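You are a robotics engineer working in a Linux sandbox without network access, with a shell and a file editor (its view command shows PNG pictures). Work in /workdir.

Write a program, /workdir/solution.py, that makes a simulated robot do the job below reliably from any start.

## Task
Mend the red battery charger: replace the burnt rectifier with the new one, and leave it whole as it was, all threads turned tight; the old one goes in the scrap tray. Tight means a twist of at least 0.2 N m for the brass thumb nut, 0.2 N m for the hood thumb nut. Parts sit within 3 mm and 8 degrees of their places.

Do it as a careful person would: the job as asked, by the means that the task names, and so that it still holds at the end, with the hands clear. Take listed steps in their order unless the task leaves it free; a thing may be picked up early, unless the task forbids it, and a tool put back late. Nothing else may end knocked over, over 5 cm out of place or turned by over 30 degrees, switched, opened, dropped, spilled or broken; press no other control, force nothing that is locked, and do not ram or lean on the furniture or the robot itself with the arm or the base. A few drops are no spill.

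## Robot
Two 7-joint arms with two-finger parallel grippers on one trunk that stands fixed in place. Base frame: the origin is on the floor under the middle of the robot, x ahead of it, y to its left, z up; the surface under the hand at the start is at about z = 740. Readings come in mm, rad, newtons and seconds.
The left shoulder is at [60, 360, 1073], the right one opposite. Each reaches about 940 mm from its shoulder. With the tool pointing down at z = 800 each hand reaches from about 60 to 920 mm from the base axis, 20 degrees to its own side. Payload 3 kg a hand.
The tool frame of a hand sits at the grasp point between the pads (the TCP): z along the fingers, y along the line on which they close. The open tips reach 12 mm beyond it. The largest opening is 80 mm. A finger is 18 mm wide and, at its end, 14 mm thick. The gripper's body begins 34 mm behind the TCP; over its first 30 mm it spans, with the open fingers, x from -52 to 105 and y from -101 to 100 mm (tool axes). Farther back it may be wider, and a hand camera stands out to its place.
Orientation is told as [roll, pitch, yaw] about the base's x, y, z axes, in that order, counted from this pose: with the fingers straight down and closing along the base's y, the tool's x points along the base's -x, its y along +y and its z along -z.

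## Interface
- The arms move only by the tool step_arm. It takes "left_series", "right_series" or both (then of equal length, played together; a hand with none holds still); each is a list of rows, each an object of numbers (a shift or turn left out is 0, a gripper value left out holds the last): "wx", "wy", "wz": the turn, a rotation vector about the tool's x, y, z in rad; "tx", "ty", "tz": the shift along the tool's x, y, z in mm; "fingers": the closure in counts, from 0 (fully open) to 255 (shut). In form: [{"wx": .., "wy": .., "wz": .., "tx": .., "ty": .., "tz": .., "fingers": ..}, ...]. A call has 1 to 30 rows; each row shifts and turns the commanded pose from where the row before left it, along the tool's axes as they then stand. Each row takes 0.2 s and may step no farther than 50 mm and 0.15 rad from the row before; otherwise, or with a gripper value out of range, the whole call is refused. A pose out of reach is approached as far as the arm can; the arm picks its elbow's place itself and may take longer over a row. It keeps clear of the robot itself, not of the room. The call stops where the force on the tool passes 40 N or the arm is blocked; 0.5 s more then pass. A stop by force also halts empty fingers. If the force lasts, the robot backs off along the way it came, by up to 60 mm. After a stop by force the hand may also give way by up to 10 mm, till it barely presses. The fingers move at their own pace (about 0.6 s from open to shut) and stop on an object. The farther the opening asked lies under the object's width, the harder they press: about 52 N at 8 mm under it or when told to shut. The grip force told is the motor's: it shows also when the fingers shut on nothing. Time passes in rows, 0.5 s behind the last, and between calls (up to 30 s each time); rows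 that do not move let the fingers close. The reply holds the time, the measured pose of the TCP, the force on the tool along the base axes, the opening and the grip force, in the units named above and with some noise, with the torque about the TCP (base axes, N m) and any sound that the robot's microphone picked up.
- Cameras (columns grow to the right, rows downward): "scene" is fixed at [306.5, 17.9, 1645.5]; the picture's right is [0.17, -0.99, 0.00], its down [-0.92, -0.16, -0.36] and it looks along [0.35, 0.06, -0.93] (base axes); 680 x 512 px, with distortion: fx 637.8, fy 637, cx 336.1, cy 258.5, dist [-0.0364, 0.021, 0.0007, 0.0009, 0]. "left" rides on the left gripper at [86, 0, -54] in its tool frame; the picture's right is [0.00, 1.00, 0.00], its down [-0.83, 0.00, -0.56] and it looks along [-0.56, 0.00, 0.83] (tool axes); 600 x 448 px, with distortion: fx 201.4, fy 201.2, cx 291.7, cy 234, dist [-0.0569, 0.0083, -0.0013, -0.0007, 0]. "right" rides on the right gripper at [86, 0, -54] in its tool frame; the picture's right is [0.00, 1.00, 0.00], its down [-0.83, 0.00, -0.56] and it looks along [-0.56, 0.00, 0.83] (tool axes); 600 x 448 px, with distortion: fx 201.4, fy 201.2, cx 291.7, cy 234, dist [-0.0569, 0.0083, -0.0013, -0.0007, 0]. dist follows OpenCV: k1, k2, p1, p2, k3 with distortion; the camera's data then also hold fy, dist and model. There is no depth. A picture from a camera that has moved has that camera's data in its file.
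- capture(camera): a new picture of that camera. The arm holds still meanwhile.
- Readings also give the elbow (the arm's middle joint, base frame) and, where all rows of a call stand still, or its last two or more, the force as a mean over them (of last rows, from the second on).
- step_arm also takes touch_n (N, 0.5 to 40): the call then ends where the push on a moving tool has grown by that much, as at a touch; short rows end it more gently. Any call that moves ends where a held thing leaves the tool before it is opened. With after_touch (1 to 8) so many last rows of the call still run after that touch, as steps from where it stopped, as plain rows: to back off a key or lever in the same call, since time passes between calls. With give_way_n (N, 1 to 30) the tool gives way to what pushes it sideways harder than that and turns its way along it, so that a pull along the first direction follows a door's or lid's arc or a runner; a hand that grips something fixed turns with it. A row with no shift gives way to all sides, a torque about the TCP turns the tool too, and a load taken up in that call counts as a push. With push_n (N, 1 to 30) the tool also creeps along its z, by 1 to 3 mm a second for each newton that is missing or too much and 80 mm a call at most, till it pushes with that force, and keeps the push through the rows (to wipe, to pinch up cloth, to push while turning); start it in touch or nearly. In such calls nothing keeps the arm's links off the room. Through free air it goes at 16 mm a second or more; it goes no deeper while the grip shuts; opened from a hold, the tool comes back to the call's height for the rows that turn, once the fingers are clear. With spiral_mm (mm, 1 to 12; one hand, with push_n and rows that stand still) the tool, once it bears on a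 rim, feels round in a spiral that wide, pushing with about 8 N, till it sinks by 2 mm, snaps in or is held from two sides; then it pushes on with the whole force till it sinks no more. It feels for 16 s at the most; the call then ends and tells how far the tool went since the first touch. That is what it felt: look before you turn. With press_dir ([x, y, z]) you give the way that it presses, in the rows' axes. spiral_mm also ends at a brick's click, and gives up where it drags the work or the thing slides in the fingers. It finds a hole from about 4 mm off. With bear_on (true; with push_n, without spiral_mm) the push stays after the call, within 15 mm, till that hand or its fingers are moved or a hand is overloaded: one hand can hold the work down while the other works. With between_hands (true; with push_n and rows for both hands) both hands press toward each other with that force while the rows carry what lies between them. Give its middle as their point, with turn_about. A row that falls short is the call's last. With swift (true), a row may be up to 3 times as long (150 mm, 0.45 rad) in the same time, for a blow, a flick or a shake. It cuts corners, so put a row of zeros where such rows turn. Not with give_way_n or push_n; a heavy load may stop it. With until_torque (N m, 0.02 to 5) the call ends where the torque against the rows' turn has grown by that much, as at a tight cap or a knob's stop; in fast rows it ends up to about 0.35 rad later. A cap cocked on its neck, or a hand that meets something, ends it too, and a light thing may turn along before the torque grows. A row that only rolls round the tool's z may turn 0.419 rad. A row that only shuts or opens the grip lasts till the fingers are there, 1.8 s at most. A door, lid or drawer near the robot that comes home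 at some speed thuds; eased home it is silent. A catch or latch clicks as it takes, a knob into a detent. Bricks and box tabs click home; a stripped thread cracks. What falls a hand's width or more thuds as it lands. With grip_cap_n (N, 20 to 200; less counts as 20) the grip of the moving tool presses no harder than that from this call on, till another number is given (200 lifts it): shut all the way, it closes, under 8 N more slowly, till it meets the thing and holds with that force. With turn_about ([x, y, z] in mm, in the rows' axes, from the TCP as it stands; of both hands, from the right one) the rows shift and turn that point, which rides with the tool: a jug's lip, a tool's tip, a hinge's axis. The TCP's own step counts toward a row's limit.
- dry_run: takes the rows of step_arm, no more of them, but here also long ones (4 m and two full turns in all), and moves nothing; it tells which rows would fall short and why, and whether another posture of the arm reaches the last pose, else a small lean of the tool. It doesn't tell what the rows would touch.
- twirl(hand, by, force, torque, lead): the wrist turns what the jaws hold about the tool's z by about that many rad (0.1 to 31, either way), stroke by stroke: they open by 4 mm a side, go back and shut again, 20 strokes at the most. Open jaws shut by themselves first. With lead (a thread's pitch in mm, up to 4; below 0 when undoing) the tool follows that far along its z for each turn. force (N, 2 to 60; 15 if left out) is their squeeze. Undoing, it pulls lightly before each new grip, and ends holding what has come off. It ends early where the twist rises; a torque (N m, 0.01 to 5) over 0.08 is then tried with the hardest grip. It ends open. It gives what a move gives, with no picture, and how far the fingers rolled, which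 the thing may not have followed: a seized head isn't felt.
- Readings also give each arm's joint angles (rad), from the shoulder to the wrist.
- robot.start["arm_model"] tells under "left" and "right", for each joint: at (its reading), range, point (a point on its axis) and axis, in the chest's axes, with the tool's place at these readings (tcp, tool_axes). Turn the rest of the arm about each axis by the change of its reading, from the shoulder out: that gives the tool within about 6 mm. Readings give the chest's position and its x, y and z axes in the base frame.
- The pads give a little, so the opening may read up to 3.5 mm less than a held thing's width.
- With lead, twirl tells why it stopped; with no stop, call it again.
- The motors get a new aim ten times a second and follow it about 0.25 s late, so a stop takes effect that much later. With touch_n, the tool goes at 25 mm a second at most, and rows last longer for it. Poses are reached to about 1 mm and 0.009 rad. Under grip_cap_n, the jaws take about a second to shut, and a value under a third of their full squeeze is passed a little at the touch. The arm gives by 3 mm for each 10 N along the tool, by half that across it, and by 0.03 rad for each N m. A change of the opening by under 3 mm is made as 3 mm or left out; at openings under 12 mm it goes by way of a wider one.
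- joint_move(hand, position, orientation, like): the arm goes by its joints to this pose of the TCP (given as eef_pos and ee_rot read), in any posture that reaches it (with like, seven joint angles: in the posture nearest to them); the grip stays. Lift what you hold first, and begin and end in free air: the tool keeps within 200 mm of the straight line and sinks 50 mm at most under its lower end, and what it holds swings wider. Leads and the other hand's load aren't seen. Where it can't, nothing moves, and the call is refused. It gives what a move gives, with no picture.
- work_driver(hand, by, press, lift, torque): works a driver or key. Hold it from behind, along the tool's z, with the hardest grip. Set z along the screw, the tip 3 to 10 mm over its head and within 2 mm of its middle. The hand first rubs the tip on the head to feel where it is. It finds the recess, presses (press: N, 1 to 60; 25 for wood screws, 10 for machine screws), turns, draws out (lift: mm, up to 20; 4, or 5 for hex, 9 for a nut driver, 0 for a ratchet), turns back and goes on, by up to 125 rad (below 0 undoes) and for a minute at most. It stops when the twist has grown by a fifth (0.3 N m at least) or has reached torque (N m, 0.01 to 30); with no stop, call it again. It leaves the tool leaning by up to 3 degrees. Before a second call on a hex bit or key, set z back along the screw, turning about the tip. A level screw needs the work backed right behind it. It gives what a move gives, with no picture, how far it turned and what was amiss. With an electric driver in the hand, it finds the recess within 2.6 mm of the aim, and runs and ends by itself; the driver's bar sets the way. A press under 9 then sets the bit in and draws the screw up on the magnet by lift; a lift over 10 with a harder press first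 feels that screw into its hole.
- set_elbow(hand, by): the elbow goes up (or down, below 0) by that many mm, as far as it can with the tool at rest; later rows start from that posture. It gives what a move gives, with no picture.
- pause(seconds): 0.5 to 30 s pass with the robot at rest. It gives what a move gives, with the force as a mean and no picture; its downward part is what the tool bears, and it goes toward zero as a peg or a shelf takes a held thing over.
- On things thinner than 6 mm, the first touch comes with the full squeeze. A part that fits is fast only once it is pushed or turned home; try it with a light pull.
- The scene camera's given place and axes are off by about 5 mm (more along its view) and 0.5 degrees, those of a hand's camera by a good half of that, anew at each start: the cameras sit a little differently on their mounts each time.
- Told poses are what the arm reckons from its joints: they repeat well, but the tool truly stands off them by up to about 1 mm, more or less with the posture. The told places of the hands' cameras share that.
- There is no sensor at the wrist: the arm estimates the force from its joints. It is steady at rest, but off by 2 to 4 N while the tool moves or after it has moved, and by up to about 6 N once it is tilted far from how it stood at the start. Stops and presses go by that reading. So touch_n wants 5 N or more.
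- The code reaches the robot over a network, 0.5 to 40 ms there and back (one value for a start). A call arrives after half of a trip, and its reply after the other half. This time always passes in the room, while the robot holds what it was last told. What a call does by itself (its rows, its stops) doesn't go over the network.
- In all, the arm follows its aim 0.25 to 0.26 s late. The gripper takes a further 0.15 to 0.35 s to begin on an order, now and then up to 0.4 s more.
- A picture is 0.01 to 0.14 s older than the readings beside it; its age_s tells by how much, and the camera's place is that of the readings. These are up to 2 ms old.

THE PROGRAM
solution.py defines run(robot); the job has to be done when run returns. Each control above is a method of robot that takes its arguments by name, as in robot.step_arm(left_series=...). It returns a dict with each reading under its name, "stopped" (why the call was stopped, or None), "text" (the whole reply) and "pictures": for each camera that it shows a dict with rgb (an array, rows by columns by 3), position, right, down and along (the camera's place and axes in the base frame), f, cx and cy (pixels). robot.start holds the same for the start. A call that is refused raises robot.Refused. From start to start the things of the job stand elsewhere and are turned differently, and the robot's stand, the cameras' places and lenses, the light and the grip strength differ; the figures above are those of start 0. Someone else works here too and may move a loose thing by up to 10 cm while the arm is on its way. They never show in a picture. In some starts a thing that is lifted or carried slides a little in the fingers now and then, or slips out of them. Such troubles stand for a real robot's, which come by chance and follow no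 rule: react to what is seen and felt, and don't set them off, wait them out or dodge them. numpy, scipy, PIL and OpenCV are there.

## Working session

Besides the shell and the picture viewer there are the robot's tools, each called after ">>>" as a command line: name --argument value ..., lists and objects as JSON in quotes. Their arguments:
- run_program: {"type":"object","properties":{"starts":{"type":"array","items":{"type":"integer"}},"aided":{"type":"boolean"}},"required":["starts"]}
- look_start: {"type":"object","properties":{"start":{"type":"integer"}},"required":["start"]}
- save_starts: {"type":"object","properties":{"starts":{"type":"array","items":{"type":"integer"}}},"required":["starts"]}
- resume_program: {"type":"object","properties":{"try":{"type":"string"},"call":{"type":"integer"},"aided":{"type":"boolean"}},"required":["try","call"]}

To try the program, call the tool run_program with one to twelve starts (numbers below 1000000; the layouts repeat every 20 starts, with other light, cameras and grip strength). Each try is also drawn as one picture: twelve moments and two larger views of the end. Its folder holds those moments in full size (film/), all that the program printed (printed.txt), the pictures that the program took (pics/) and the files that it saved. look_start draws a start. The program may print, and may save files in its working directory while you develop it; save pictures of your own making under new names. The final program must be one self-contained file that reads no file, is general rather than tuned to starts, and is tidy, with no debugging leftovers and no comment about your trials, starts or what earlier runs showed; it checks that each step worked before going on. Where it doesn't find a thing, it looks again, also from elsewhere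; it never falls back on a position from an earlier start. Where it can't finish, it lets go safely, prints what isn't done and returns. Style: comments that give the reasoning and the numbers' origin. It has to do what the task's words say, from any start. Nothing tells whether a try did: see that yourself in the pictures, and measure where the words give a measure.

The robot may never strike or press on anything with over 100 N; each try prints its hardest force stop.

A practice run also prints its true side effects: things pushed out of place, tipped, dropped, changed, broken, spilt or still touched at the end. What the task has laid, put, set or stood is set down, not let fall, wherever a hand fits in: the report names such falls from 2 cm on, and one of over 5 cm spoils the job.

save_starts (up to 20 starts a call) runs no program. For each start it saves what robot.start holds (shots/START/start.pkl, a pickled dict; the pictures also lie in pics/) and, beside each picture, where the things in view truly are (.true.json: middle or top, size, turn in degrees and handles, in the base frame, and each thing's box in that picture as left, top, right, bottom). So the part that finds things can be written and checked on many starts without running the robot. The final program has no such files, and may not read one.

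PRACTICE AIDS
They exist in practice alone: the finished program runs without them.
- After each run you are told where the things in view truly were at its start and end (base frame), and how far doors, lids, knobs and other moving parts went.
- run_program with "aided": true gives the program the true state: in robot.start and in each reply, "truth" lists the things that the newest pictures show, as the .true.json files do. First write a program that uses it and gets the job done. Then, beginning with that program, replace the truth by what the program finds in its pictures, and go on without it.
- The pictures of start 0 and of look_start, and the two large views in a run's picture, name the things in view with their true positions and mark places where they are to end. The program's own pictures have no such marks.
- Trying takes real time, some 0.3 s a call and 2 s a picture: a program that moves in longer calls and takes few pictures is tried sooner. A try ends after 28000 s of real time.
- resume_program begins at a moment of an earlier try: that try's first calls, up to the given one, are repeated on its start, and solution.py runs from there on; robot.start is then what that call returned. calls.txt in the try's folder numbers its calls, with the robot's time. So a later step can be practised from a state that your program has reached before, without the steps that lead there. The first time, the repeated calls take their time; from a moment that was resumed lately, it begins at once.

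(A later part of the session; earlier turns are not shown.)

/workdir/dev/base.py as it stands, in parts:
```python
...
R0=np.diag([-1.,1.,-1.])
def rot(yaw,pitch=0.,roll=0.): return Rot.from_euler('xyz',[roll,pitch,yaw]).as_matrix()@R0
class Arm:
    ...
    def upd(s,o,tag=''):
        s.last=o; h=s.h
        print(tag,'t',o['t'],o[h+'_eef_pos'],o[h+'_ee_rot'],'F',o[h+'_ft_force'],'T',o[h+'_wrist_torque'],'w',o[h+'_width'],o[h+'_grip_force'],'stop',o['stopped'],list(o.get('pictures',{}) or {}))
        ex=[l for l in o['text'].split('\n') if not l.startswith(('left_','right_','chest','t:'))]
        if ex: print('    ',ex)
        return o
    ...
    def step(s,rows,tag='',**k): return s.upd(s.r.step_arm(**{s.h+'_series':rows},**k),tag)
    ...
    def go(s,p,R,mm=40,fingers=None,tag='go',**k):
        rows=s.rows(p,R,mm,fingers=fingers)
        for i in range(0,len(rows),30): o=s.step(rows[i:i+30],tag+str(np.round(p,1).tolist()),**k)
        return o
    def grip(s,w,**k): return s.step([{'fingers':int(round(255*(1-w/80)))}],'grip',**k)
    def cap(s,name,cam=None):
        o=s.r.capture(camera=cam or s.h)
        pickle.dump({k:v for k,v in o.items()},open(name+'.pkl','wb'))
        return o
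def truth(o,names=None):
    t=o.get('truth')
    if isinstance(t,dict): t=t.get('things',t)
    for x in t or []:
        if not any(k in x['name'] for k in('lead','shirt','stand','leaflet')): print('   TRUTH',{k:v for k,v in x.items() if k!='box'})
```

View /workdir/runs/002_start0/film.png

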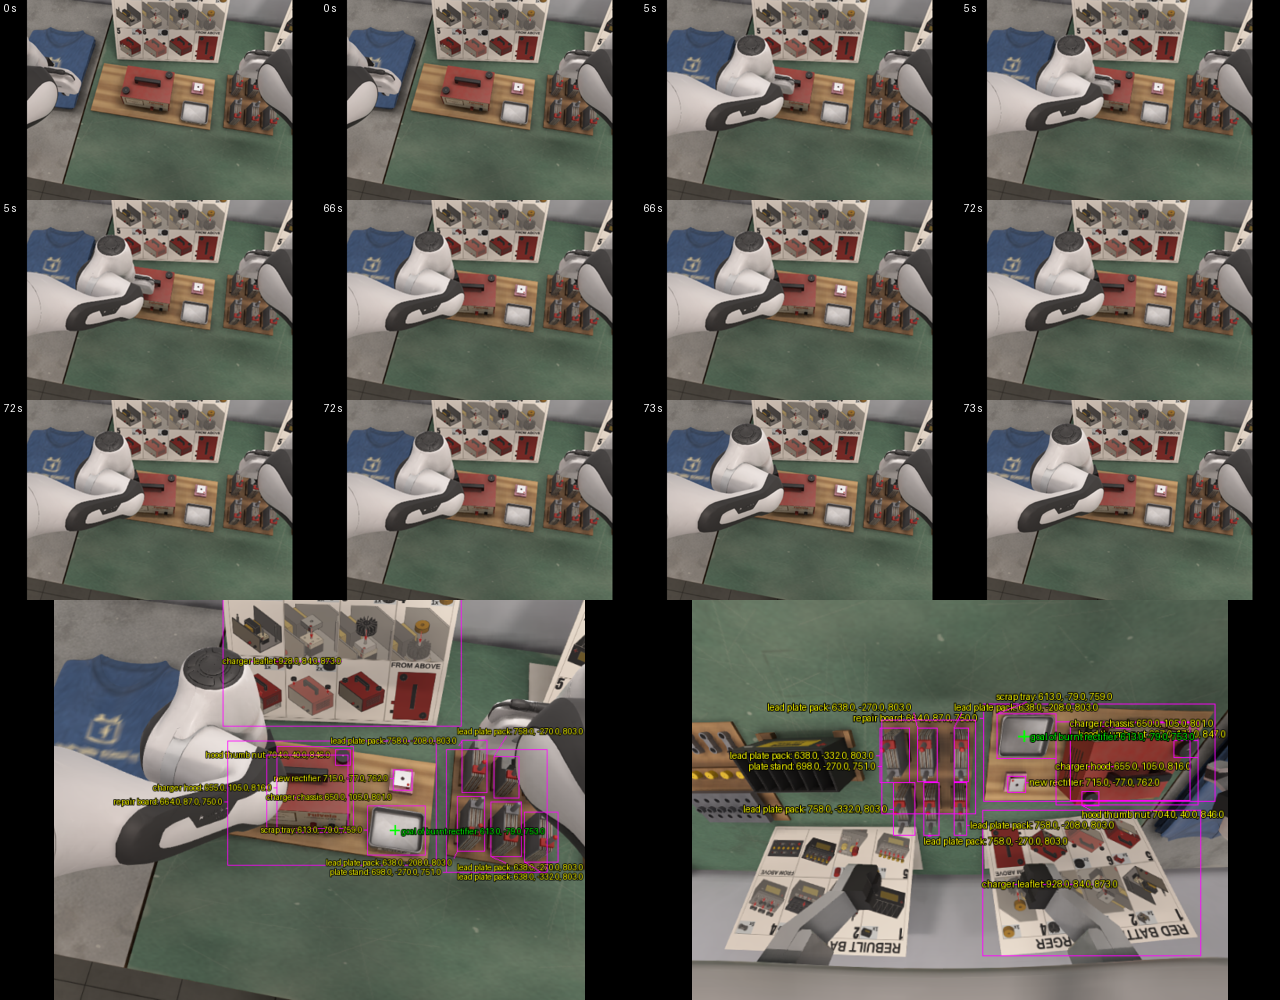

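```bash
cd /workdir; cat > mm.py <<'E'
import sys,cv2,numpy as np,pickle
# usage: mm.py out cols scale [x0,y0,x1,y1] files...
out,cols,sc=sys.argv[1],int(sys.argv[2]),float(sys.argv[3]); a=sys.argv[4:]
crop=None
if ',' in a[0]: crop=list(map(int,a[0].split(','))); a=a[1:]
ims=[]
for f in a:
    if f.endswith('.pkl'):
        im=list(pickle.load(open(f,'rb'))['pictures'].values())[0]['rgb'][:,:,::-1].copy()
    else: im=cv2.imread(f)
    if crop: im=im[crop[1]:crop[3],crop[0]:crop[2]]
    im=cv2.resize(im,None,fx=sc,fy=sc,interpolation=cv2.INTER_CUBIC if sc>1 else cv2.INTER_AREA)
    cv2.putText(im,f.split('/')[-1][:-4],(4,16),0,.55,(0,255,255),1)
    ims.append(im)
h=max(i.shape[0] for i in ims); w=max(i.shape[1] for i in ims)
ims=[cv2.copyMakeBorder(i,0,h-i.shape[0],0,w-i.shape[1],0) for i in ims]
while len(ims)%cols: ims.append(np.zeros_like(ims[0]))
cv2.imwrite(out,np.vstack([np.hstack(ims[i:i+cols]) for i in range(0,len(ims),cols)]))
E
cd runs/002_start0; python3 ../../mm.py ../../tmp/a.png 2 1.3 over.pkl n1_above.pkl n1_at.pkl n1_t1.pkl
```

```text
(no output)
```

View /workdir/tmp/a.png

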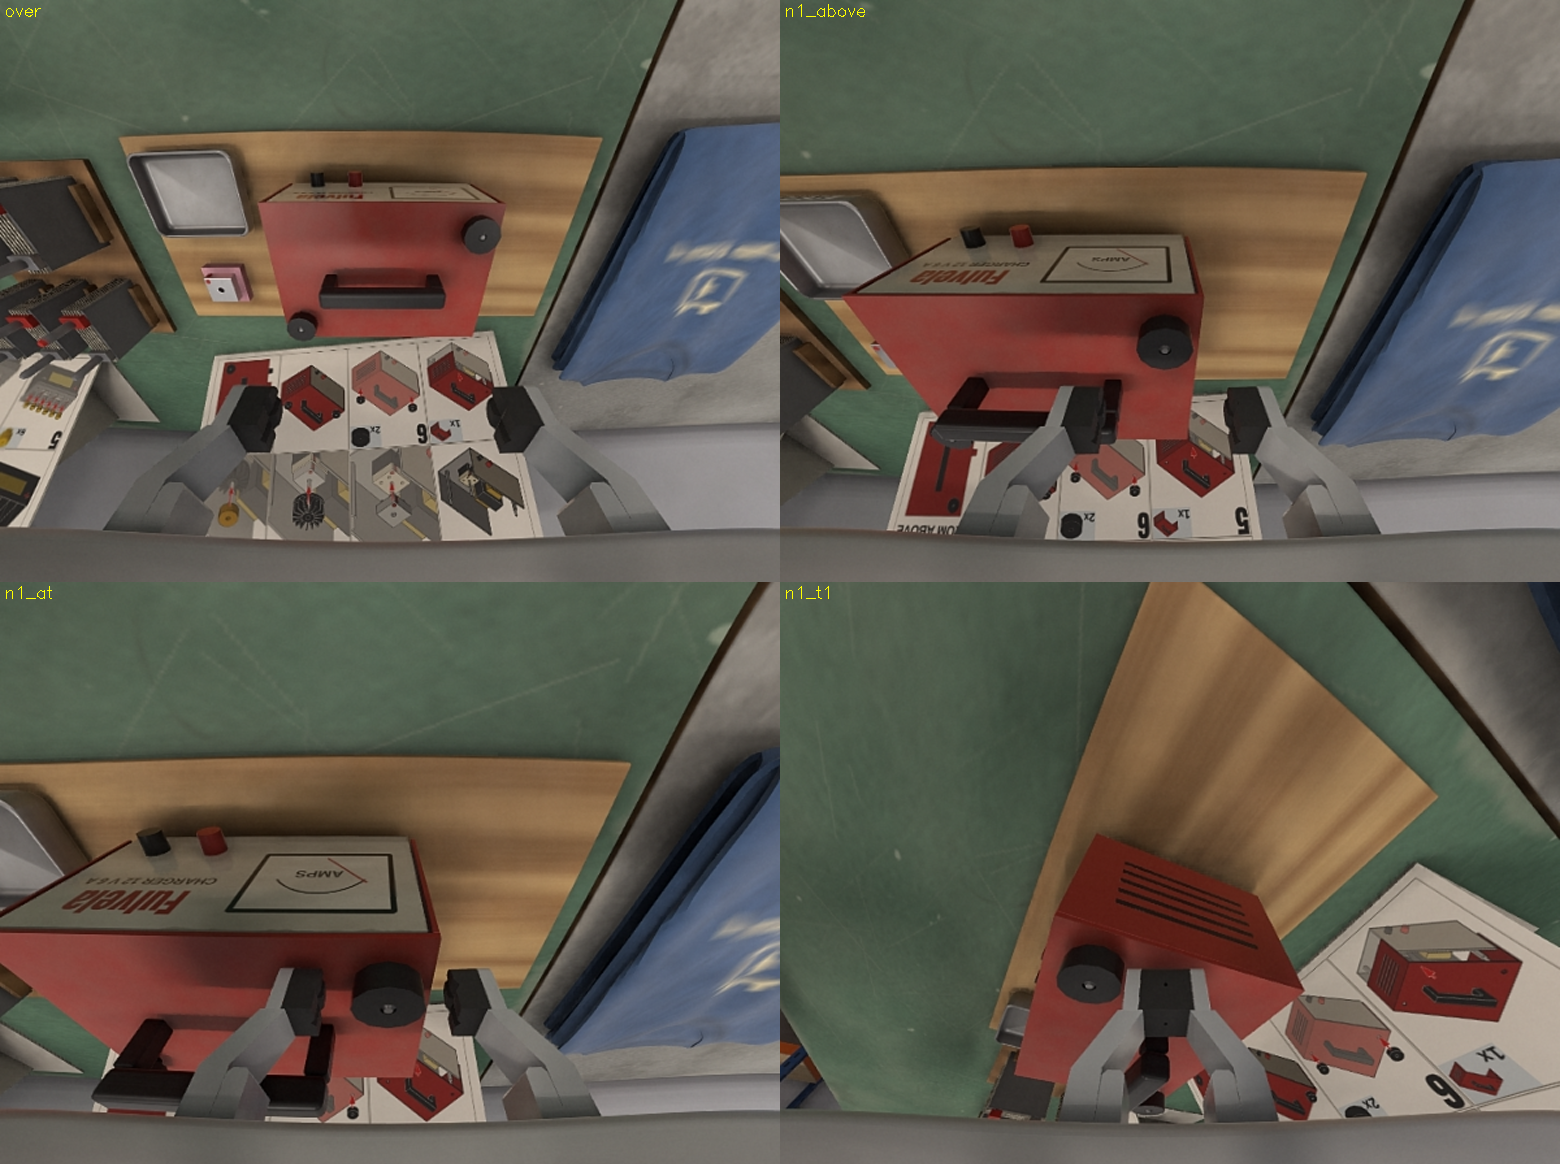

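```bash
cd /workdir; python3 - <<'E'
import re
s=open('dev/base.py').read()
s=s.replace("if not l.startswith(('left_','right_','chest','t:'))]","if not l.startswith(('left_','right_','chest','t:')) and 'joints allow' not in l]")
s=s.replace("'F',o[h+'_ft_force'],","'F',o.get(h+'_mean force',o[h+'_ft_force']),")
s=s.replace(",list(o.get('pictures',{}) or {}))",")")
s=s[:s.index('def truth')]+'''def truth(o,names=('nut','hood','chassis','board','rect','sink')):
    print('   TRUTH',' | '.join('%s %s y%s t%s'%(x['name'],x['centre'],x['yaw'],x['tilt']) for x in o.get('truth') or [] if any(k in x['name'] for k in names) and 'centre' in x))
'''
open('dev/base.py','w').write(s)
E
cat > dev/e2.py <<'E'
def run(robot):
    L=Arm(robot,'left')
    n1=np.array([631,190.]); n2=np.array([715,50.])
    L.go([*n1,890],rot(-2.0),fingers=130); L.go([*n1,890],rot(-2.0)); 
    L.go([*n1,853],rot(-2.0),mm=15)
    for k in range(3):
        L.step([{},{},{}],'rest')
        L.grip(0)
        L.step([{},{},{}],'rest')
        for i in range(5):
            L.step([{'wz':-0.2}]*4+[{},{},{}],'turn')
        truth(L.cap('t%d'%k),('nut','chassis','board'))
        L.grip(38)
        L.step([{'wz':0.4}]*10,'back')
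        truth(L.cap('u%d'%k),('nut','chassis','board'))
E
cat dev/base.py dev/e2.py > solution.py
```

```text
(no output)
```

>>> run_program --starts '[0]' --aided true

```text
start 0: the program ran to its end; ended at 58 s after 39 calls; force stops 0; side effects: ch hood is still touched; picture: runs/003_start0/film.png
truly, at the start (base frame, mm): new rectifier middle [723.0, -65.0, 762.0], turned -90.0 degrees; charger hood middle [673.0, 120.0, 816.0], turned -90.0 degrees; hood thumb nut middle [631.0, 190.0, 846.0], turned -90.0 degrees; hood thumb nut middle [715.0, 50.0, 846.0], turned -90.0 degrees; scrap top [621.0, -65.0, 753.0], turned -90.0 degrees; lead plate pack middle [638.0, -208.0, 803.0], turned -90.0 degrees; lead plate pack middle [638.0, -270.0, 803.0], turned -90.0 degrees; lead plate pack middle [638.0, -332.0, 803.0], turned -90.0 degrees; lead plate pack middle [758.0, -208.0, 803.0], turned -90.0 degrees; lead plate pack middle [758.0, -270.0, 803.0], turned -90.0 degrees; lead plate pack middle [758.0, -332.0, 803.0], turned -90.0 degrees; plate stand middle [698.0, -270.0, 751.0], turned -90.0 degrees; scrap tray middle [621.0, -65.0, 759.0], turned -90.0 degrees; charger chassis middle [667.0, 120.0, 801.0], turned -90.0 degrees; folded blue t-shirt middle [742.0, 528.0, 769.0], turned -89.0 degrees; folded blue t-shirt middle [749.0, 531.0, 749.0], turned -91.0 degrees
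truly, at the end (base frame, mm): new rectifier middle [723.0, -66.0, 762.0], turned -90.0 degrees; charger hood middle [672.0, 119.0, 816.0], turned -89.0 degrees; hood thumb nut middle [630.0, 189.0, 848.0], turned -133.0 degrees; hood thumb nut middle [715.0, 49.0, 846.0], turned -89.0 degrees; scrap top [621.0, -66.0, 753.0], turned -90.0 degrees; charger chassis middle [667.0, 119.0, 801.0], turned -90.0 degrees; repair board middle [673.0, 99.0, 750.0], turned -90.0 degrees; scrap tray middle [621.0, -66.0, 759.0], turned -90.0 degrees; lead plate pack middle [638.0, -208.0, 803.0], turned -90.0 degrees; lead plate pack middle [638.0, -270.0, 803.0], turned -90.0 degrees; charger leaflet middle [928.0, 84.0, 873.0], turned -83.0 degrees; lead plate pack middle [638.0, -332.0, 803.0], turned -90.0 degrees; lead plate pack middle [758.0, -208.0, 803.0], turned -90.0 degrees; lead plate pack middle [758.0, -270.0, 803.0], turned -90.0 degrees; lead plate pack middle [758.0, -332.0, 803.0], turned -90.0 degrees; plate stand middle [698.0, -270.0, 751.0], turned -90.0 degrees
rn t 34.3 [630.7, 189.6, 854.5] [0.0, 0.0, 1.211] F [-0.09, -4.28, 2.23] T [-0.04, 0.13, 0.02] w 23.3 52.0 stop None
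turn t 36.2 [631.4, 189.6, 854.5] [0.0, 0.0, 2.007] F [0.69, -3.08, 2.01] T [-0.06, 0.02, 0.01] w 23.3 52.0 stop None
   TRUTH hood thumb nut [631.0, 190.0, 847.0] y2.0 t0 | hood thumb nut [715.0, 50.0, 846.0] y-89.0 t0 | charger chassis [667.0, 120.0, 801.0] y-90.0 t0 | repair board [673.0, 100.0, 750.0] y-90.0 t0
grip t 37.9 [631.3, 189.7, 854.4] [-0.002, -0.002, 2.011] F [0.24, 0.22, -0.07] T [-0.13, 0.05, -0.02] w 38.3 0.0 stop None
back t 40.4 [631.7, 192.0, 853.7] [-0.007, 0.0, -2.002] F [-0.8, 3.8, 1.8] T [-0.25, -0.03, 0.17] w 38.1 0.0 stop None
   TRUTH hood thumb nut [631.0, 190.0, 847.0] y2.0 t0 | hood thumb nut [715.0, 50.0, 846.0] y-89.0 t0 | charger chassis [667.0, 120.0, 801.0] y-90.0 t0 | repair board [673.0, 99.0, 750.0] y-90.0 t0
rest t 41.6 [631.6, 191.7, 853.6] [-0.005, -0.002, -1.995] F [-0.55, 3.42, 1.3] T [-0.22, -0.04, 0.13] w 38.1 0.0 stop None
grip t 42.7 [631.0, 190.4, 853.9] [-0.007, -0.002, -1.997] F [0.79, 1.83, 0.79] T [-0.13, 0.17, -0.04] w 23.3 51.7 stop None
rest t 43.9 [630.9, 190.4, 853.9] [-0.007, 0.0, -1.997] F [1.57, 0.7, 0.89] T [-0.13, 0.14, -0.03] w 23.3 51.8 stop None
turn t 45.8 [630.4, 190.6, 853.9] [-0.007, 0.002, -1.194] F [-2.95, -0.63, 4.39] T [-0.09, 0.14, -0.01] w 23.3 51.9 stop None
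turn t 47.7 [630.0, 190.1, 854.1] [0.0, 0.005, -0.391] F [-3.63, 0.1, 4.31] T [-0.13, -0.1, 0.06] w 23.1 52.9 stop None
turn t 49.7 [630.1, 189.5, 854.3] [0.0, 0.004, 0.405] F [-2.94, -0.55, 3.04] T [-0.15, -0.02, -0.09] w 23.1 51.5 stop None
turn t 51.6 [630.6, 189.0, 854.4] [0.002, 0.002, 1.204] F [-2.04, -2.28, 2.8] T [-0.02, 0.21, -0.09] w 23.1 52.3 stop None
turn t 53.5 [631.5, 189.1, 854.8] [0.0, 0.004, 2.005] F [-1.01, -5.15, 4.55] T [-0.03, -0.08, 0.06] w 23.1 52.0 stop None
   TRUTH hood thumb nut [631.0, 190.0, 848.0] y-133.0 t0 | hood thumb nut [715.0, 50.0, 846.0] y-89.0 t0 | charger chassis [667.0, 120.0, 801.0] y-90.0 t0 | repair board [673.0, 100.0, 750.0] y-90.0 t0
grip t 55.2 [631.4, 189.2, 854.7] [0.0, 0.004, 2.009] F [-1.08, -0.82, 0.2] T [-0.05, -0.1, 0.07] w 38.3 0.0 stop None
back t 57.7 [631.6, 191.6, 853.5] [-0.003, 0.004, -2.004] F [0.3, 2.6, 0.5] T [-0.2, -0.07, 0.06] w 38.3 0.1 stop None
   TRUTH hood thumb nut [630.0, 189.0, 848.0] y-133.0 t0 | hood thumb nut [715.0, 49.0, 846.0] y-89.0 t0 | charger chassis [667.0, 119.0, 801.0] y-90.0 t0 | repair board [673.0, 99.0, 750.0] y-90.0 t0
```

```bash
cd /workdir; cat $(ls -d runs/* | tail -1)/printed.txt
```

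```text
go[631.0, 190.0, 890.0] t 4.0 [630.6, 190.5, 890.2] [-0.002, 0.004, -2.003] F [-0.3, -0.5, 0.6] T [0.01, 0.03, -0.06] w 38.9 0.2 stop None
go[631.0, 190.0, 890.0] t 4.7 [631.0, 189.3, 888.9] [0.005, -0.003, -2.0] F [0.0, -0.4, 0.2] T [-0.04, 0.04, -0.05] w 38.9 0.0 stop None
go[631.0, 190.0, 853.0] t 5.8 [631.0, 190.5, 854.7] [-0.002, 0.0, -2.0] F [-3.3, 0.2, 3.4] T [-0.13, -0.3, 0.15] w 38.7 0.1 stop None
rest t 7.0 [631.0, 190.5, 854.6] [-0.002, 0.0, -2.0] F [-2.75, -0.16, 2.88] T [-0.12, -0.27, 0.15] w 38.7 0.0 stop None
grip t 8.1 [631.5, 190.4, 853.6] [0.0, 0.0, -1.998] F [-1.8, -0.31, 1.79] T [-0.19, -0.32, 0.2] w 23.3 52.1 stop None
rest t 9.2 [631.5, 190.4, 853.6] [0.0, -0.002, -1.996] F [-0.82, -0.5, 1.51] T [0.24, 0.04, 0.27] w 23.3 52.4 stop None
turn t 11.2 [631.3, 190.4, 853.7] [0.0, -0.002, -1.199] F [-0.46, 1.26, 4.01] T [0.0, -0.11, 0.06] w 23.3 52.6 stop None
turn t 13.1 [631.3, 190.3, 853.9] [0.002, 0.002, -0.391] F [-0.72, -0.61, 3.94] T [0.08, -0.1, 0.09] w 23.3 52.5 stop None
turn t 15.1 [631.3, 190.2, 854.1] [0.0, 0.002, 0.403] F [-1.82, -0.67, 4.1] T [-0.05, -0.12, 0.03] w 23.3 51.9 stop None
turn t 17.0 [631.2, 190.1, 854.4] [-0.002, -0.002, 1.206] F [0.85, -0.47, 3.83] T [-0.3, 0.06, 0.09] w 23.3 51.6 stop None
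turn t 18.9 [631.3, 190.1, 854.6] [0.002, -0.002, 2.006] F [4.53, -2.19, 2.86] T [-0.04, 0.2, 0.07] w 23.3 52.1 stop None
   TRUTH hood thumb nut [631.0, 190.0, 847.0] y138.0 t0 | hood thumb nut [715.0, 50.0, 846.0] y-90.0 t0 | charger chassis [667.0, 120.0, 801.0] y-90.0 t0 | repair board [673.0, 100.0, 750.0] y-90.0 t0
grip t 20.6 [631.3, 190.1, 854.5] [0.002, -0.002, 2.004] F [0.96, -0.72, 0.87] T [-0.05, 0.16, 0.06] w 38.3 0.0 stop None
back t 23.1 [630.9, 192.0, 853.4] [-0.003, 0.002, -2.0] F [-0.5, 2.5, 0.8] T [-0.19, -0.15, 0.22] w 38.3 0.0 stop None
   TRUTH hood thumb nut [631.0, 190.0, 847.0] y138.0 t0 | hood thumb nut [715.0, 50.0, 846.0] y-89.0 t0 | charger chassis [667.0, 120.0, 801.0] y-90.0 t0 | repair board [673.0, 100.0, 750.0] y-90.0 t0
rest t 24.3 [630.7, 191.7, 853.4] [-0.003, 0.002, -1.993] F [-0.87, 2.25, 1.09] T [-0.16, -0.15, 0.19] w 38.3 0.2 stop None
grip t 25.4 [631.1, 190.5, 853.5] [-0.002, 0.0, -1.995] F [-0.89, 0.88, 1.36] T [-0.2, -0.2, 0.04] w 23.3 52.0 stop None
rest t 26.6 [631.1, 190.6, 853.5] [-0.002, 0.0, -1.995] F [-0.38, -0.61, 1.58] T [-0.17, -0.22, 0.04] w 23.3 51.8 stop None
turn t 28.5 [630.6, 190.6, 853.7] [-0.002, 0.0, -1.199] F [-0.36, -0.95, -0.42] T [-0.06, 0.08, 0.11] w 23.3 52.2 stop None
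turn t 30.4 [630.1, 190.2, 854.0] [-0.002, 0.0, -0.395] F [-4.69, -1.06, 3.33] T [-0.06, -0.11, -0.06] w 23.3 52.5 stop None
turn t 32.4 [630.2, 189.7, 854.2] [-0.002, 0.0, 0.408] F [-2.89, -0.93, 3.6] T [-0.09, -0.05, -0.07] w 23.3 52.1 stop None
turn t 34.3 [630.7, 189.6, 854.5] [0.0, 0.0, 1.211] F [-0.09, -4.28, 2.23] T [-0.04, 0.13, 0.02] w 23.3 52.0 stop None
turn t 36.2 [631.4, 189.6, 854.5] [0.0, 0.0, 2.007] F [0.69, -3.08, 2.01] T [-0.06, 0.02, 0.01] w 23.3 52.0 stop None
   TRUTH hood thumb nut [631.0, 190.0, 847.0] y2.0 t0 | hood thumb nut [715.0, 50.0, 846.0] y-89.0 t0 | charger chassis [667.0, 120.0, 801.0] y-90.0 t0 | repair board [673.0, 100.0, 750.0] y-90.0 t0
grip t 37.9 [631.3, 189.7, 854.4] [-0.002, -0.002, 2.011] F [0.24, 0.22, -0.07] T [-0.13, 0.05, -0.02] w 38.3 0.0 stop None
back t 40.4 [631.7, 192.0, 853.7] [-0.007, 0.0, -2.002] F [-0.8, 3.8, 1.8] T [-0.25, -0.03, 0.17] w 38.1 0.0 stop None
   TRUTH hood thumb nut [631.0, 190.0, 847.0] y2.0 t0 | hood thumb nut [715.0, 50.0, 846.0] y-89.0 t0 | charger chassis [667.0, 120.0, 801.0] y-90.0 t0 | repair board [673.0, 99.0, 750.0] y-90.0 t0
rest t 41.6 [631.6, 191.7, 853.6] [-0.005, -0.002, -1.995] F [-0.55, 3.42, 1.3] T [-0.22, -0.04, 0.13] w 38.1 0.0 stop None
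grip t 42.7 [631.0, 190.4, 853.9] [-0.007, -0.002, -1.997] F [0.79, 1.83, 0.79] T [-0.13, 0.17, -0.04] w 23.3 51.7 stop None
rest t 43.9 [630.9, 190.4, 853.9] [-0.007, 0.0, -1.997] F [1.57, 0.7, 0.89] T [-0.13, 0.14, -0.03] w 23.3 51.8 stop None
turn t 45.8 [630.4, 190.6, 853.9] [-0.007, 0.002, -1.194] F [-2.95, -0.63, 4.39] T [-0.09, 0.14, -0.01] w 23.3 51.9 stop None
turn t 47.7 [630.0, 190.1, 854.1] [0.0, 0.005, -0.391] F [-3.63, 0.1, 4.31] T [-0.13, -0.1, 0.06] w 23.1 52.9 stop None
turn t 49.7 [630.1, 189.5, 854.3] [0.0, 0.004, 0.405] F [-2.94, -0.55, 3.04] T [-0.15, -0.02, -0.09] w 23.1 51.5 stop None
turn t 51.6 [630.6, 189.0, 854.4] [0.002, 0.002, 1.204] F [-2.04, -2.28, 2.8] T [-0.02, 0.21, -0.09] w 23.1 52.3 stop None
turn t 53.5 [631.5, 189.1, 854.8] [0.0, 0.004, 2.005] F [-1.01, -5.15, 4.55] T [-0.03, -0.08, 0.06] w 23.1 52.0 stop None
   TRUTH hood thumb nut [631.0, 190.0, 848.0] y-133.0 t0 | hood thumb nut [715.0, 50.0, 846.0] y-89.0 t0 | charger chassis [667.0, 120.0, 801.0] y-90.0 t0 | repair board [673.0, 100.0, 750.0] y-90.0 t0
grip t 55.2 [631.4, 189.2, 854.7] [0.0, 0.004, 2.009] F [-1.08, -0.82, 0.2] T [-0.05, -0.1, 0.07] w 38.3 0.0 stop None
back t 57.7 [631.6, 191.6, 853.5] [-0.003, 0.004, -2.004] F [0.3, 2.6, 0.5] T [-0.2, -0.07, 0.06] w 38.3 0.1 stop None
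   TRUTH hood thumb nut [630.0, 189.0, 848.0] y-133.0 t0 | hood thumb nut [715.0, 49.0, 846.0] y-89.0 t0 | charger chassis [667.0, 119.0, 801.0] y-90.0 t0 | repair board [673.0, 99.0, 750.0] y-90.0 t0
```

```bash
cd /workdir; cat > dev/e3.py <<'E'
def run(robot):
    L=Arm(robot,'left')
    n1=np.array([631,190.]); n2=np.array([715,50.])
    y0=-1.35; S=3.14
    z=850.
    L.go([*n1,890],rot(y0),fingers=140); L.go([*n1,890],rot(y0)); 
    for k in range(36):
        L.go([*n1,z],rot(y0),mm=8)
        L.step([{'fingers':255}]+[{'wz':-S/8,'tz':-0.5/8}]*8+[{},{},{}],'turn')
        z+=0.5
        o=L.step([{'tz':-1.5},{},{},{}],'pull')
        truth(L.cap('t%d'%k),('nut','chassis','board'))
        if o['left_mean force'][2]>-1.5:
            o=L.step([{'tz':-2},{},{},{}],'pull2')
            if o['left_mean force'][2]>-2: 
                L.step([{'tz':-5}]*5+[{},{}],'up')
                truth(L.cap('up'),('nut','chassis','board'))
                break
            L.step([{'tz':2}],'down')
        L.step([{'tz':1.5},{'fingers':140},{'tz':-12}]+[{'wz':S/8}]*8,'back')
E
cat dev/base.py dev/e3.py > solution.py
```

```text
(no output)
```

>>> run_program --starts '[0]' --aided true

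```text
start 0: the program ran to its end; ended at 129 s after 79 calls; force stops 0; side effects: ch knob0 is still touched; picture: runs/004_start0/film.png
truly, at the start (base frame, mm): new rectifier middle [723.0, -65.0, 762.0], turned -90.0 degrees; charger hood middle [673.0, 120.0, 816.0], turned -90.0 degrees; hood thumb nut middle [631.0, 190.0, 846.0], turned -90.0 degrees; hood thumb nut middle [715.0, 50.0, 846.0], turned -90.0 degrees; scrap top [621.0, -65.0, 753.0], turned -90.0 degrees; lead plate pack middle [638.0, -208.0, 803.0], turned -90.0 degrees; lead plate pack middle [638.0, -270.0, 803.0], turned -90.0 degrees; lead plate pack middle [638.0, -332.0, 803.0], turned -90.0 degrees; lead plate pack middle [758.0, -208.0, 803.0], turned -90.0 degrees; lead plate pack middle [758.0, -270.0, 803.0], turned -90.0 degrees; lead plate pack middle [758.0, -332.0, 803.0], turned -90.0 degrees; plate stand middle [698.0, -270.0, 751.0], turned -90.0 degrees; scrap tray middle [621.0, -65.0, 759.0], turned -90.0 degrees; charger chassis middle [667.0, 120.0, 801.0], turned -90.0 degrees; folded blue t-shirt middle [742.0, 528.0, 769.0], turned -89.0 degrees; folded blue t-shirt middle [749.0, 531.0, 749.0], turned -91.0 degrees
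truly, at the end (base frame, mm): new rectifier middle [723.0, -65.0, 762.0], turned -90.0 degrees; charger hood middle [673.0, 120.0, 816.0], turned -90.0 degrees; hood thumb nut middle [631.0, 190.0, 880.0], turned 80.0 degrees; hood thumb nut middle [715.0, 50.0, 846.0], turned -90.0 degrees; scrap top [621.0, -65.0, 753.0], turned -90.0 degrees; charger chassis middle [667.0, 120.0, 801.0], turned -90.0 degrees; repair board middle [673.0, 100.0, 750.0], turned -90.0 degrees; scrap tray middle [621.0, -65.0, 759.0], turned -90.0 degrees; lead plate pack middle [638.0, -208.0, 803.0], turned -90.0 degrees; lead plate pack middle [638.0, -270.0, 803.0], turned -90.0 degrees; charger leaflet middle [928.0, 84.0, 873.0], turned -83.0 degrees; lead plate pack middle [638.0, -332.0, 803.0], turned -90.0 degrees; lead plate pack middle [758.0, -208.0, 803.0], turned -90.0 degrees; lead plate pack middle [758.0, -270.0, 803.0], turned -90.0 degrees; lead plate pack middle [758.0, -332.0, 803.0], turned -90.0 degrees; plate stand middle [698.0, -270.0, 751.0], turned -90.0 degrees
.06, -0.91, 1.7] T [0.02, -0.12, 0.12] w 23.3 52.1 stop None
pull t 105.8 [630.9, 190.1, 855.3] [-0.002, 0.0, 1.794] F [-0.43, -0.99, -1.03] T [0.02, -0.12, 0.12] w 23.3 51.9 stop None
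   TRUTH hood thumb nut [630.0, 190.0, 851.0] y81.0 t0 | hood thumb nut [715.0, 50.0, 846.0] y-90.0 t0 | charger chassis [667.0, 120.0, 801.0] y-90.0 t0 | repair board [673.0, 100.0, 750.0] y-90.0 t0
pull2 t 107.2 [630.9, 190.1, 855.3] [-0.002, 0.0, 1.794] F [0.1, -1.24, -6.79] T [0.0, -0.14, 0.12] w 23.3 52.4 stop None
down t 107.9 [630.9, 190.1, 855.3] [-0.002, 0.0, 1.794] F [-1.2, -0.9, -4.9] T [0.0, -0.11, 0.11] w 23.3 52.2 stop None
back t 111.1 [630.5, 190.0, 867.8] [0.004, -0.005, -1.353] F [0.3, -0.6, 0.5] T [0.03, 0.05, 0.02] w 36.3 0.1 stop None
go[631.0, 190.0, 855.5] t 112.1 [631.5, 190.3, 854.9] [-0.005, 0.002, -1.344] F [-0.5, -1.4, 0.4] T [0.11, 0.07, -0.04] w 36.3 0.1 stop None
turn t 115.5 [630.9, 189.9, 855.3] [0.0, 0.002, 1.796] F [-0.36, -0.02, 0.44] T [-0.12, 0.13, 0.08] w 23.3 52.1 stop None
pull t 116.8 [630.9, 189.9, 855.3] [0.0, 0.002, 1.796] F [1.11, -0.24, -4.87] T [-0.13, 0.14, 0.09] w 23.3 52.0 stop None
   TRUTH hood thumb nut [630.0, 190.0, 851.0] y-100.0 t0 | hood thumb nut [715.0, 50.0, 846.0] y-90.0 t0 | charger chassis [667.0, 120.0, 801.0] y-90.0 t0 | repair board [673.0, 100.0, 750.0] y-90.0 t0
back t 120.0 [631.3, 190.0, 868.4] [-0.005, 0.0, -1.351] F [-0.2, -0.9, 0.9] T [0.06, 0.0, 0.0] w 36.3 0.0 stop None
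go[631.0, 190.0, 856.0] t 120.9 [631.7, 190.4, 855.2] [0.002, 0.0, -1.342] F [-0.5, -0.4, 0.7] T [-0.04, -0.05, 0.09] w 36.3 0.0 stop None
turn t 124.3 [631.1, 190.3, 855.9] [-0.002, -0.002, 1.798] F [-0.44, -0.05, -0.17] T [-0.07, -0.09, -0.01] w 23.3 52.1 stop None
pull t 125.6 [631.0, 190.1, 857.6] [-0.002, -0.002, 1.798] F [-0.42, 0.36, -0.38] T [-0.11, -0.05, -0.06] w 23.3 51.5 stop None
   TRUTH hood thumb nut [631.0, 190.0, 853.0] y80.0 t0 | hood thumb nut [715.0, 50.0, 846.0] y-90.0 t0 | charger chassis [667.0, 120.0, 801.0] y-90.0 t0 | repair board [673.0, 100.0, 750.0] y-90.0 t0
pull2 t 127.0 [631.1, 190.2, 859.4] [-0.002, -0.002, 1.798] F [0.04, 0.17, -0.23] T [-0.06, -0.06, -0.04] w 23.3 51.8 stop None
up t 128.9 [631.1, 190.2, 884.4] [-0.002, -0.002, 1.798] F [-0.76, 0.49, 0.13] T [-0.22, -0.04, -0.08] w 23.3 52.5 stop None
   TRUTH hood thumb nut [631.0, 190.0, 880.0] y80.0 t0 | hood thumb nut [715.0, 50.0, 846.0] y-90.0 t0 | charger chassis [667.0, 120.0, 801.0] y-90.0 t0 | repair board [673.0, 100.0, 750.0] y-90.0 t0
```

```bash
cd /workdir; cat $(ls -d runs/* | tail -1)/printed.txt | grep -v -E "^(back|go)" | cut -c1-150 | head -70
```

```text
turn t 8.6 [630.9, 190.6, 851.7] [-0.003, 0.0, 1.794] F [-1.57, 1.48, 3.28] T [0.08, -0.06, 0.04] w 23.3 52.3 stop None
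pull t 9.9 [630.9, 190.6, 851.7] [-0.003, 0.0, 1.792] F [-0.2, 1.85, -1.55] T [0.06, -0.11, -0.01] w 23.3 51.6 stop None
   TRUTH hood thumb nut [631.0, 190.0, 847.0] y81.0 t0 | hood thumb nut [715.0, 50.0, 846.0] y-90.0 t0 | charger chassis [667.0, 120.0, 801.0] y-90.0 
turn t 17.4 [630.6, 190.8, 851.8] [0.0, 0.0, 1.801] F [-1.07, 2.92, 2.08] T [-0.13, -0.07, 0.06] w 23.3 51.9 stop None
pull t 18.7 [630.6, 190.8, 851.8] [0.0, 0.0, 1.801] F [-0.08, 3.26, -0.53] T [-0.11, -0.08, 0.06] w 23.3 51.9 stop None
   TRUTH hood thumb nut [631.0, 190.0, 847.0] y-99.0 t0 | hood thumb nut [715.0, 50.0, 846.0] y-90.0 t0 | charger chassis [667.0, 120.0, 801.0] y-90.0
pull2 t 20.1 [630.6, 190.7, 851.8] [0.0, 0.0, 1.8] F [1.37, 3.03, -5.25] T [-0.13, -0.1, 0.07] w 23.3 51.8 stop None
down t 20.8 [630.6, 190.7, 851.8] [0.0, 0.0, 1.8] F [-0.5, 3.8, -1.1] T [-0.12, -0.09, 0.07] w 23.3 51.7 stop None
turn t 28.3 [630.8, 190.9, 851.9] [0.0, 0.002, 1.805] F [-1.65, 3.37, 0.66] T [-0.15, -0.04, -0.07] w 23.3 51.9 stop None
pull t 29.6 [630.8, 190.8, 851.9] [0.0, 0.002, 1.805] F [-0.76, 3.94, -1.6] T [-0.15, -0.04, -0.06] w 23.3 51.9 stop None
   TRUTH hood thumb nut [631.0, 190.0, 848.0] y81.0 t0 | hood thumb nut [715.0, 50.0, 846.0] y-90.0 t0 | charger chassis [667.0, 120.0, 801.0] y-90.0 
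turn t 37.1 [630.9, 189.8, 852.2] [0.0, 0.0, 1.796] F [0.17, -0.45, 0.55] T [-0.11, 0.01, -0.03] w 23.3 52.3 stop None
pull t 38.4 [630.9, 189.8, 852.2] [0.0, 0.0, 1.796] F [0.44, -0.15, -2.14] T [-0.12, 0.04, -0.02] w 23.3 51.9 stop None
   TRUTH hood thumb nut [631.0, 190.0, 848.0] y-99.0 t0 | hood thumb nut [715.0, 50.0, 846.0] y-90.0 t0 | charger chassis [667.0, 120.0, 801.0] y-90.0
turn t 45.7 [630.9, 189.7, 852.6] [0.002, 0.0, 1.799] F [0.93, -3.95, 0.88] T [-0.01, 0.07, 0.07] w 23.3 52.2 stop None
pull t 47.0 [630.9, 189.8, 852.6] [0.002, 0.0, 1.799] F [1.55, -4.11, -1.22] T [-0.03, 0.05, 0.07] w 23.3 52.0 stop None
   TRUTH hood thumb nut [631.0, 190.0, 848.0] y81.0 t0 | hood thumb nut [715.0, 50.0, 846.0] y-90.0 t0 | charger chassis [667.0, 120.0, 801.0] y-90.0 
pull2 t 48.4 [630.9, 189.8, 852.6] [0.002, 0.0, 1.799] F [3.19, -4.61, -5.62] T [-0.05, -0.01, 0.08] w 23.3 52.1 stop None
down t 49.1 [630.9, 189.8, 852.6] [0.002, 0.0, 1.799] F [2.4, -4.5, -3.7] T [-0.02, 0.02, 0.07] w 23.3 52.5 stop None
turn t 56.5 [631.0, 189.3, 853.2] [-0.003, 0.002, 1.798] F [-0.07, -2.96, 0.62] T [-0.12, -0.07, 0.0] w 23.3 52.4 stop None
pull t 57.9 [631.0, 189.3, 853.2] [-0.003, 0.002, 1.798] F [-0.14, -3.2, -1.35] T [-0.15, -0.1, 0.0] w 23.3 52.3 stop None
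   TRUTH hood thumb nut [630.0, 190.0, 849.0] y-99.0 t0 | hood thumb nut [715.0, 50.0, 846.0] y-90.0 t0 | charger chassis [667.0, 120.0, 801.0] y-90.0
pull2 t 59.3 [631.0, 189.4, 853.3] [-0.003, 0.002, 1.798] F [1.53, -3.72, -5.76] T [-0.16, -0.12, -0.01] w 23.3 51.8 stop None
down t 60.0 [630.9, 189.4, 853.2] [-0.003, 0.002, 1.798] F [0.0, -3.1, -1.6] T [-0.15, -0.11, 0.0] w 23.3 52.8 stop None
turn t 67.4 [630.9, 191.2, 854.2] [0.0, 0.0, 1.803] F [-1.8, 2.99, 1.07] T [-0.06, -0.18, 0.05] w 23.3 52.1 stop None
pull t 68.8 [630.8, 191.2, 854.2] [0.0, 0.0, 1.803] F [-0.32, 2.7, -1.31] T [-0.08, -0.21, 0.04] w 23.3 51.8 stop None
   TRUTH hood thumb nut [630.0, 190.0, 849.0] y81.0 t0 | hood thumb nut [715.0, 50.0, 846.0] y-90.0 t0 | charger chassis [667.0, 120.0, 801.0] y-90.0 
pull2 t 70.2 [630.8, 191.1, 854.2] [0.0, 0.0, 1.796] F [0.95, 1.91, -7.2] T [-0.06, -0.22, 0.05] w 23.3 52.0 stop None
down t 70.9 [630.8, 191.1, 854.2] [0.0, 0.0, 1.796] F [-0.1, 2.6, -5.2] T [-0.07, -0.19, 0.06] w 23.3 51.8 stop None
turn t 78.5 [630.7, 190.8, 854.3] [-0.002, 0.002, 1.798] F [-2.3, 1.86, 0.63] T [0.11, -0.03, 0.06] w 23.3 51.6 stop None
pull t 79.8 [630.7, 190.7, 854.3] [-0.002, 0.002, 1.798] F [-1.45, 2.18, -1.78] T [0.09, -0.03, 0.07] w 23.3 51.9 stop None
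   TRUTH hood thumb nut [630.0, 190.0, 850.0] y-99.0 t0 | hood thumb nut [715.0, 50.0, 846.0] y-90.0 t0 | charger chassis [667.0, 120.0, 801.0] y-90.0
turn t 87.3 [631.0, 190.4, 854.8] [0.0, 0.003, 1.801] F [-3.52, 2.15, 0.48] T [-0.05, -0.31, 0.05] w 23.3 51.8 stop None
pull t 88.6 [631.0, 190.4, 854.8] [0.0, 0.003, 1.803] F [-2.23, 2.67, -2.02] T [-0.13, -0.15, 0.01] w 23.3 52.0 stop None
   TRUTH hood thumb nut [631.0, 190.0, 850.0] y81.0 t0 | hood thumb nut [715.0, 50.0, 846.0] y-90.0 t0 | charger chassis [667.0, 120.0, 801.0] y-90.0 
turn t 95.7 [630.9, 190.2, 855.0] [0.0, 0.002, 1.803] F [-0.34, 0.16, 0.43] T [-0.14, -0.04, 0.19] w 23.3 51.6 stop None
pull t 97.0 [630.9, 190.2, 855.0] [0.0, 0.002, 1.803] F [0.16, -0.11, -2.49] T [-0.14, -0.05, 0.19] w 23.3 52.2 stop None
   TRUTH hood thumb nut [630.0, 190.0, 850.0] y-99.0 t0 | hood thumb nut [715.0, 50.0, 846.0] y-90.0 t0 | charger chassis [667.0, 120.0, 801.0] y-90.0
turn t 104.5 [630.9, 190.1, 855.3] [-0.002, 0.0, 1.796] F [-1.06, -0.91, 1.7] T [0.02, -0.12, 0.12] w 23.3 52.1 stop None
pull t 105.8 [630.9, 190.1, 855.3] [-0.002, 0.0, 1.794] F [-0.43, -0.99, -1.03] T [0.02, -0.12, 0.12] w 23.3 51.9 stop None
   TRUTH hood thumb nut [630.0, 190.0, 851.0] y81.0 t0 | hood thumb nut [715.0, 50.0, 846.0] y-90.0 t0 | charger chassis [667.0, 120.0, 801.0] y-90.0 
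pull2 t 107.2 [630.9, 190.1, 855.3] [-0.002, 0.0, 1.794] F [0.1, -1.24, -6.79] T [0.0, -0.14, 0.12] w 23.3 52.4 stop None
down t 107.9 [630.9, 190.1, 855.3] [-0.002, 0.0, 1.794] F [-1.2, -0.9, -4.9] T [0.0, -0.11, 0.11] w 23.3 52.2 stop None
turn t 115.5 [630.9, 189.9, 855.3] [0.0, 0.002, 1.796] F [-0.36, -0.02, 0.44] T [-0.12, 0.13, 0.08] w 23.3 52.1 stop None
pull t 116.8 [630.9, 189.9, 855.3] [0.0, 0.002, 1.796] F [1.11, -0.24, -4.87] T [-0.13, 0.14, 0.09] w 23.3 52.0 stop None
   TRUTH hood thumb nut [630.0, 190.0, 851.0] y-100.0 t0 | hood thumb nut [715.0, 50.0, 846.0] y-90.0 t0 | charger chassis [667.0, 120.0, 801.0] y-90.
turn t 124.3 [631.1, 190.3, 855.9] [-0.002, -0.002, 1.798] F [-0.44, -0.05, -0.17] T [-0.07, -0.09, -0.01] w 23.3 52.1 stop None
pull t 125.6 [631.0, 190.1, 857.6] [-0.002, -0.002, 1.798] F [-0.42, 0.36, -0.38] T [-0.11, -0.05, -0.06] w 23.3 51.5 stop None
   TRUTH hood thumb nut [631.0, 190.0, 853.0] y80.0 t0 | hood thumb nut [715.0, 50.0, 846.0] y-90.0 t0 | charger chassis [667.0, 120.0, 801.0] y-90.0 
pull2 t 127.0 [631.1, 190.2, 859.4] [-0.002, -0.002, 1.798] F [0.04, 0.17, -0.23] T [-0.06, -0.06, -0.04] w 23.3 51.8 stop None
up t 128.9 [631.1, 190.2, 884.4] [-0.002, -0.002, 1.798] F [-0.76, 0.49, 0.13] T [-0.22, -0.04, -0.08] w 23.3 52.5 stop None
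   TRUTH hood thumb nut [631.0, 190.0, 880.0] y80.0 t0 | hood thumb nut [715.0, 50.0, 846.0] y-90.0 t0 | charger chassis [667.0, 120.0, 801.0] y-90.0 
```

```bash
cd /workdir; cat > dev/e4.py <<'E'
def run(robot):
    L=Arm(robot,'left')
    L.go([650,150,950],rot(0))
    rng=np.random.default_rng(0)
    c=np.array([650,150,950.])
    def mv(d,n=1,z=0):
        nonlocal c
        d=np.array(d,float); c=c+d
        t=R0.T@d/n
        o=robot.step_arm(left_series=[dict(tx=t[0],ty=t[1],tz=t[2])]*n+[{}]*z); L.last=o
        print('d',d.round(1),n,z,'err',(L.p-c).round(1),o['left_ee_rot'],o['left_ft_force'])
    for i in range(3): mv([0,0,0])
    for i in range(12): mv(rng.uniform(-20,20,3),2,0)
    for i in range(6): mv(rng.uniform(-20,20,3),2,4)
    for i in range(8): mv([0.3,0,0])
    for i in range(8): mv([0,-0.3,0])
    for i in range(6): mv([0,0,-1])
    for i in range(6): mv([0,0,-5],5)
    for i in range(4): mv([0,0,10],10)
E
cat dev/base.py dev/e4.py > solution.py
```

```text
(no output)
```

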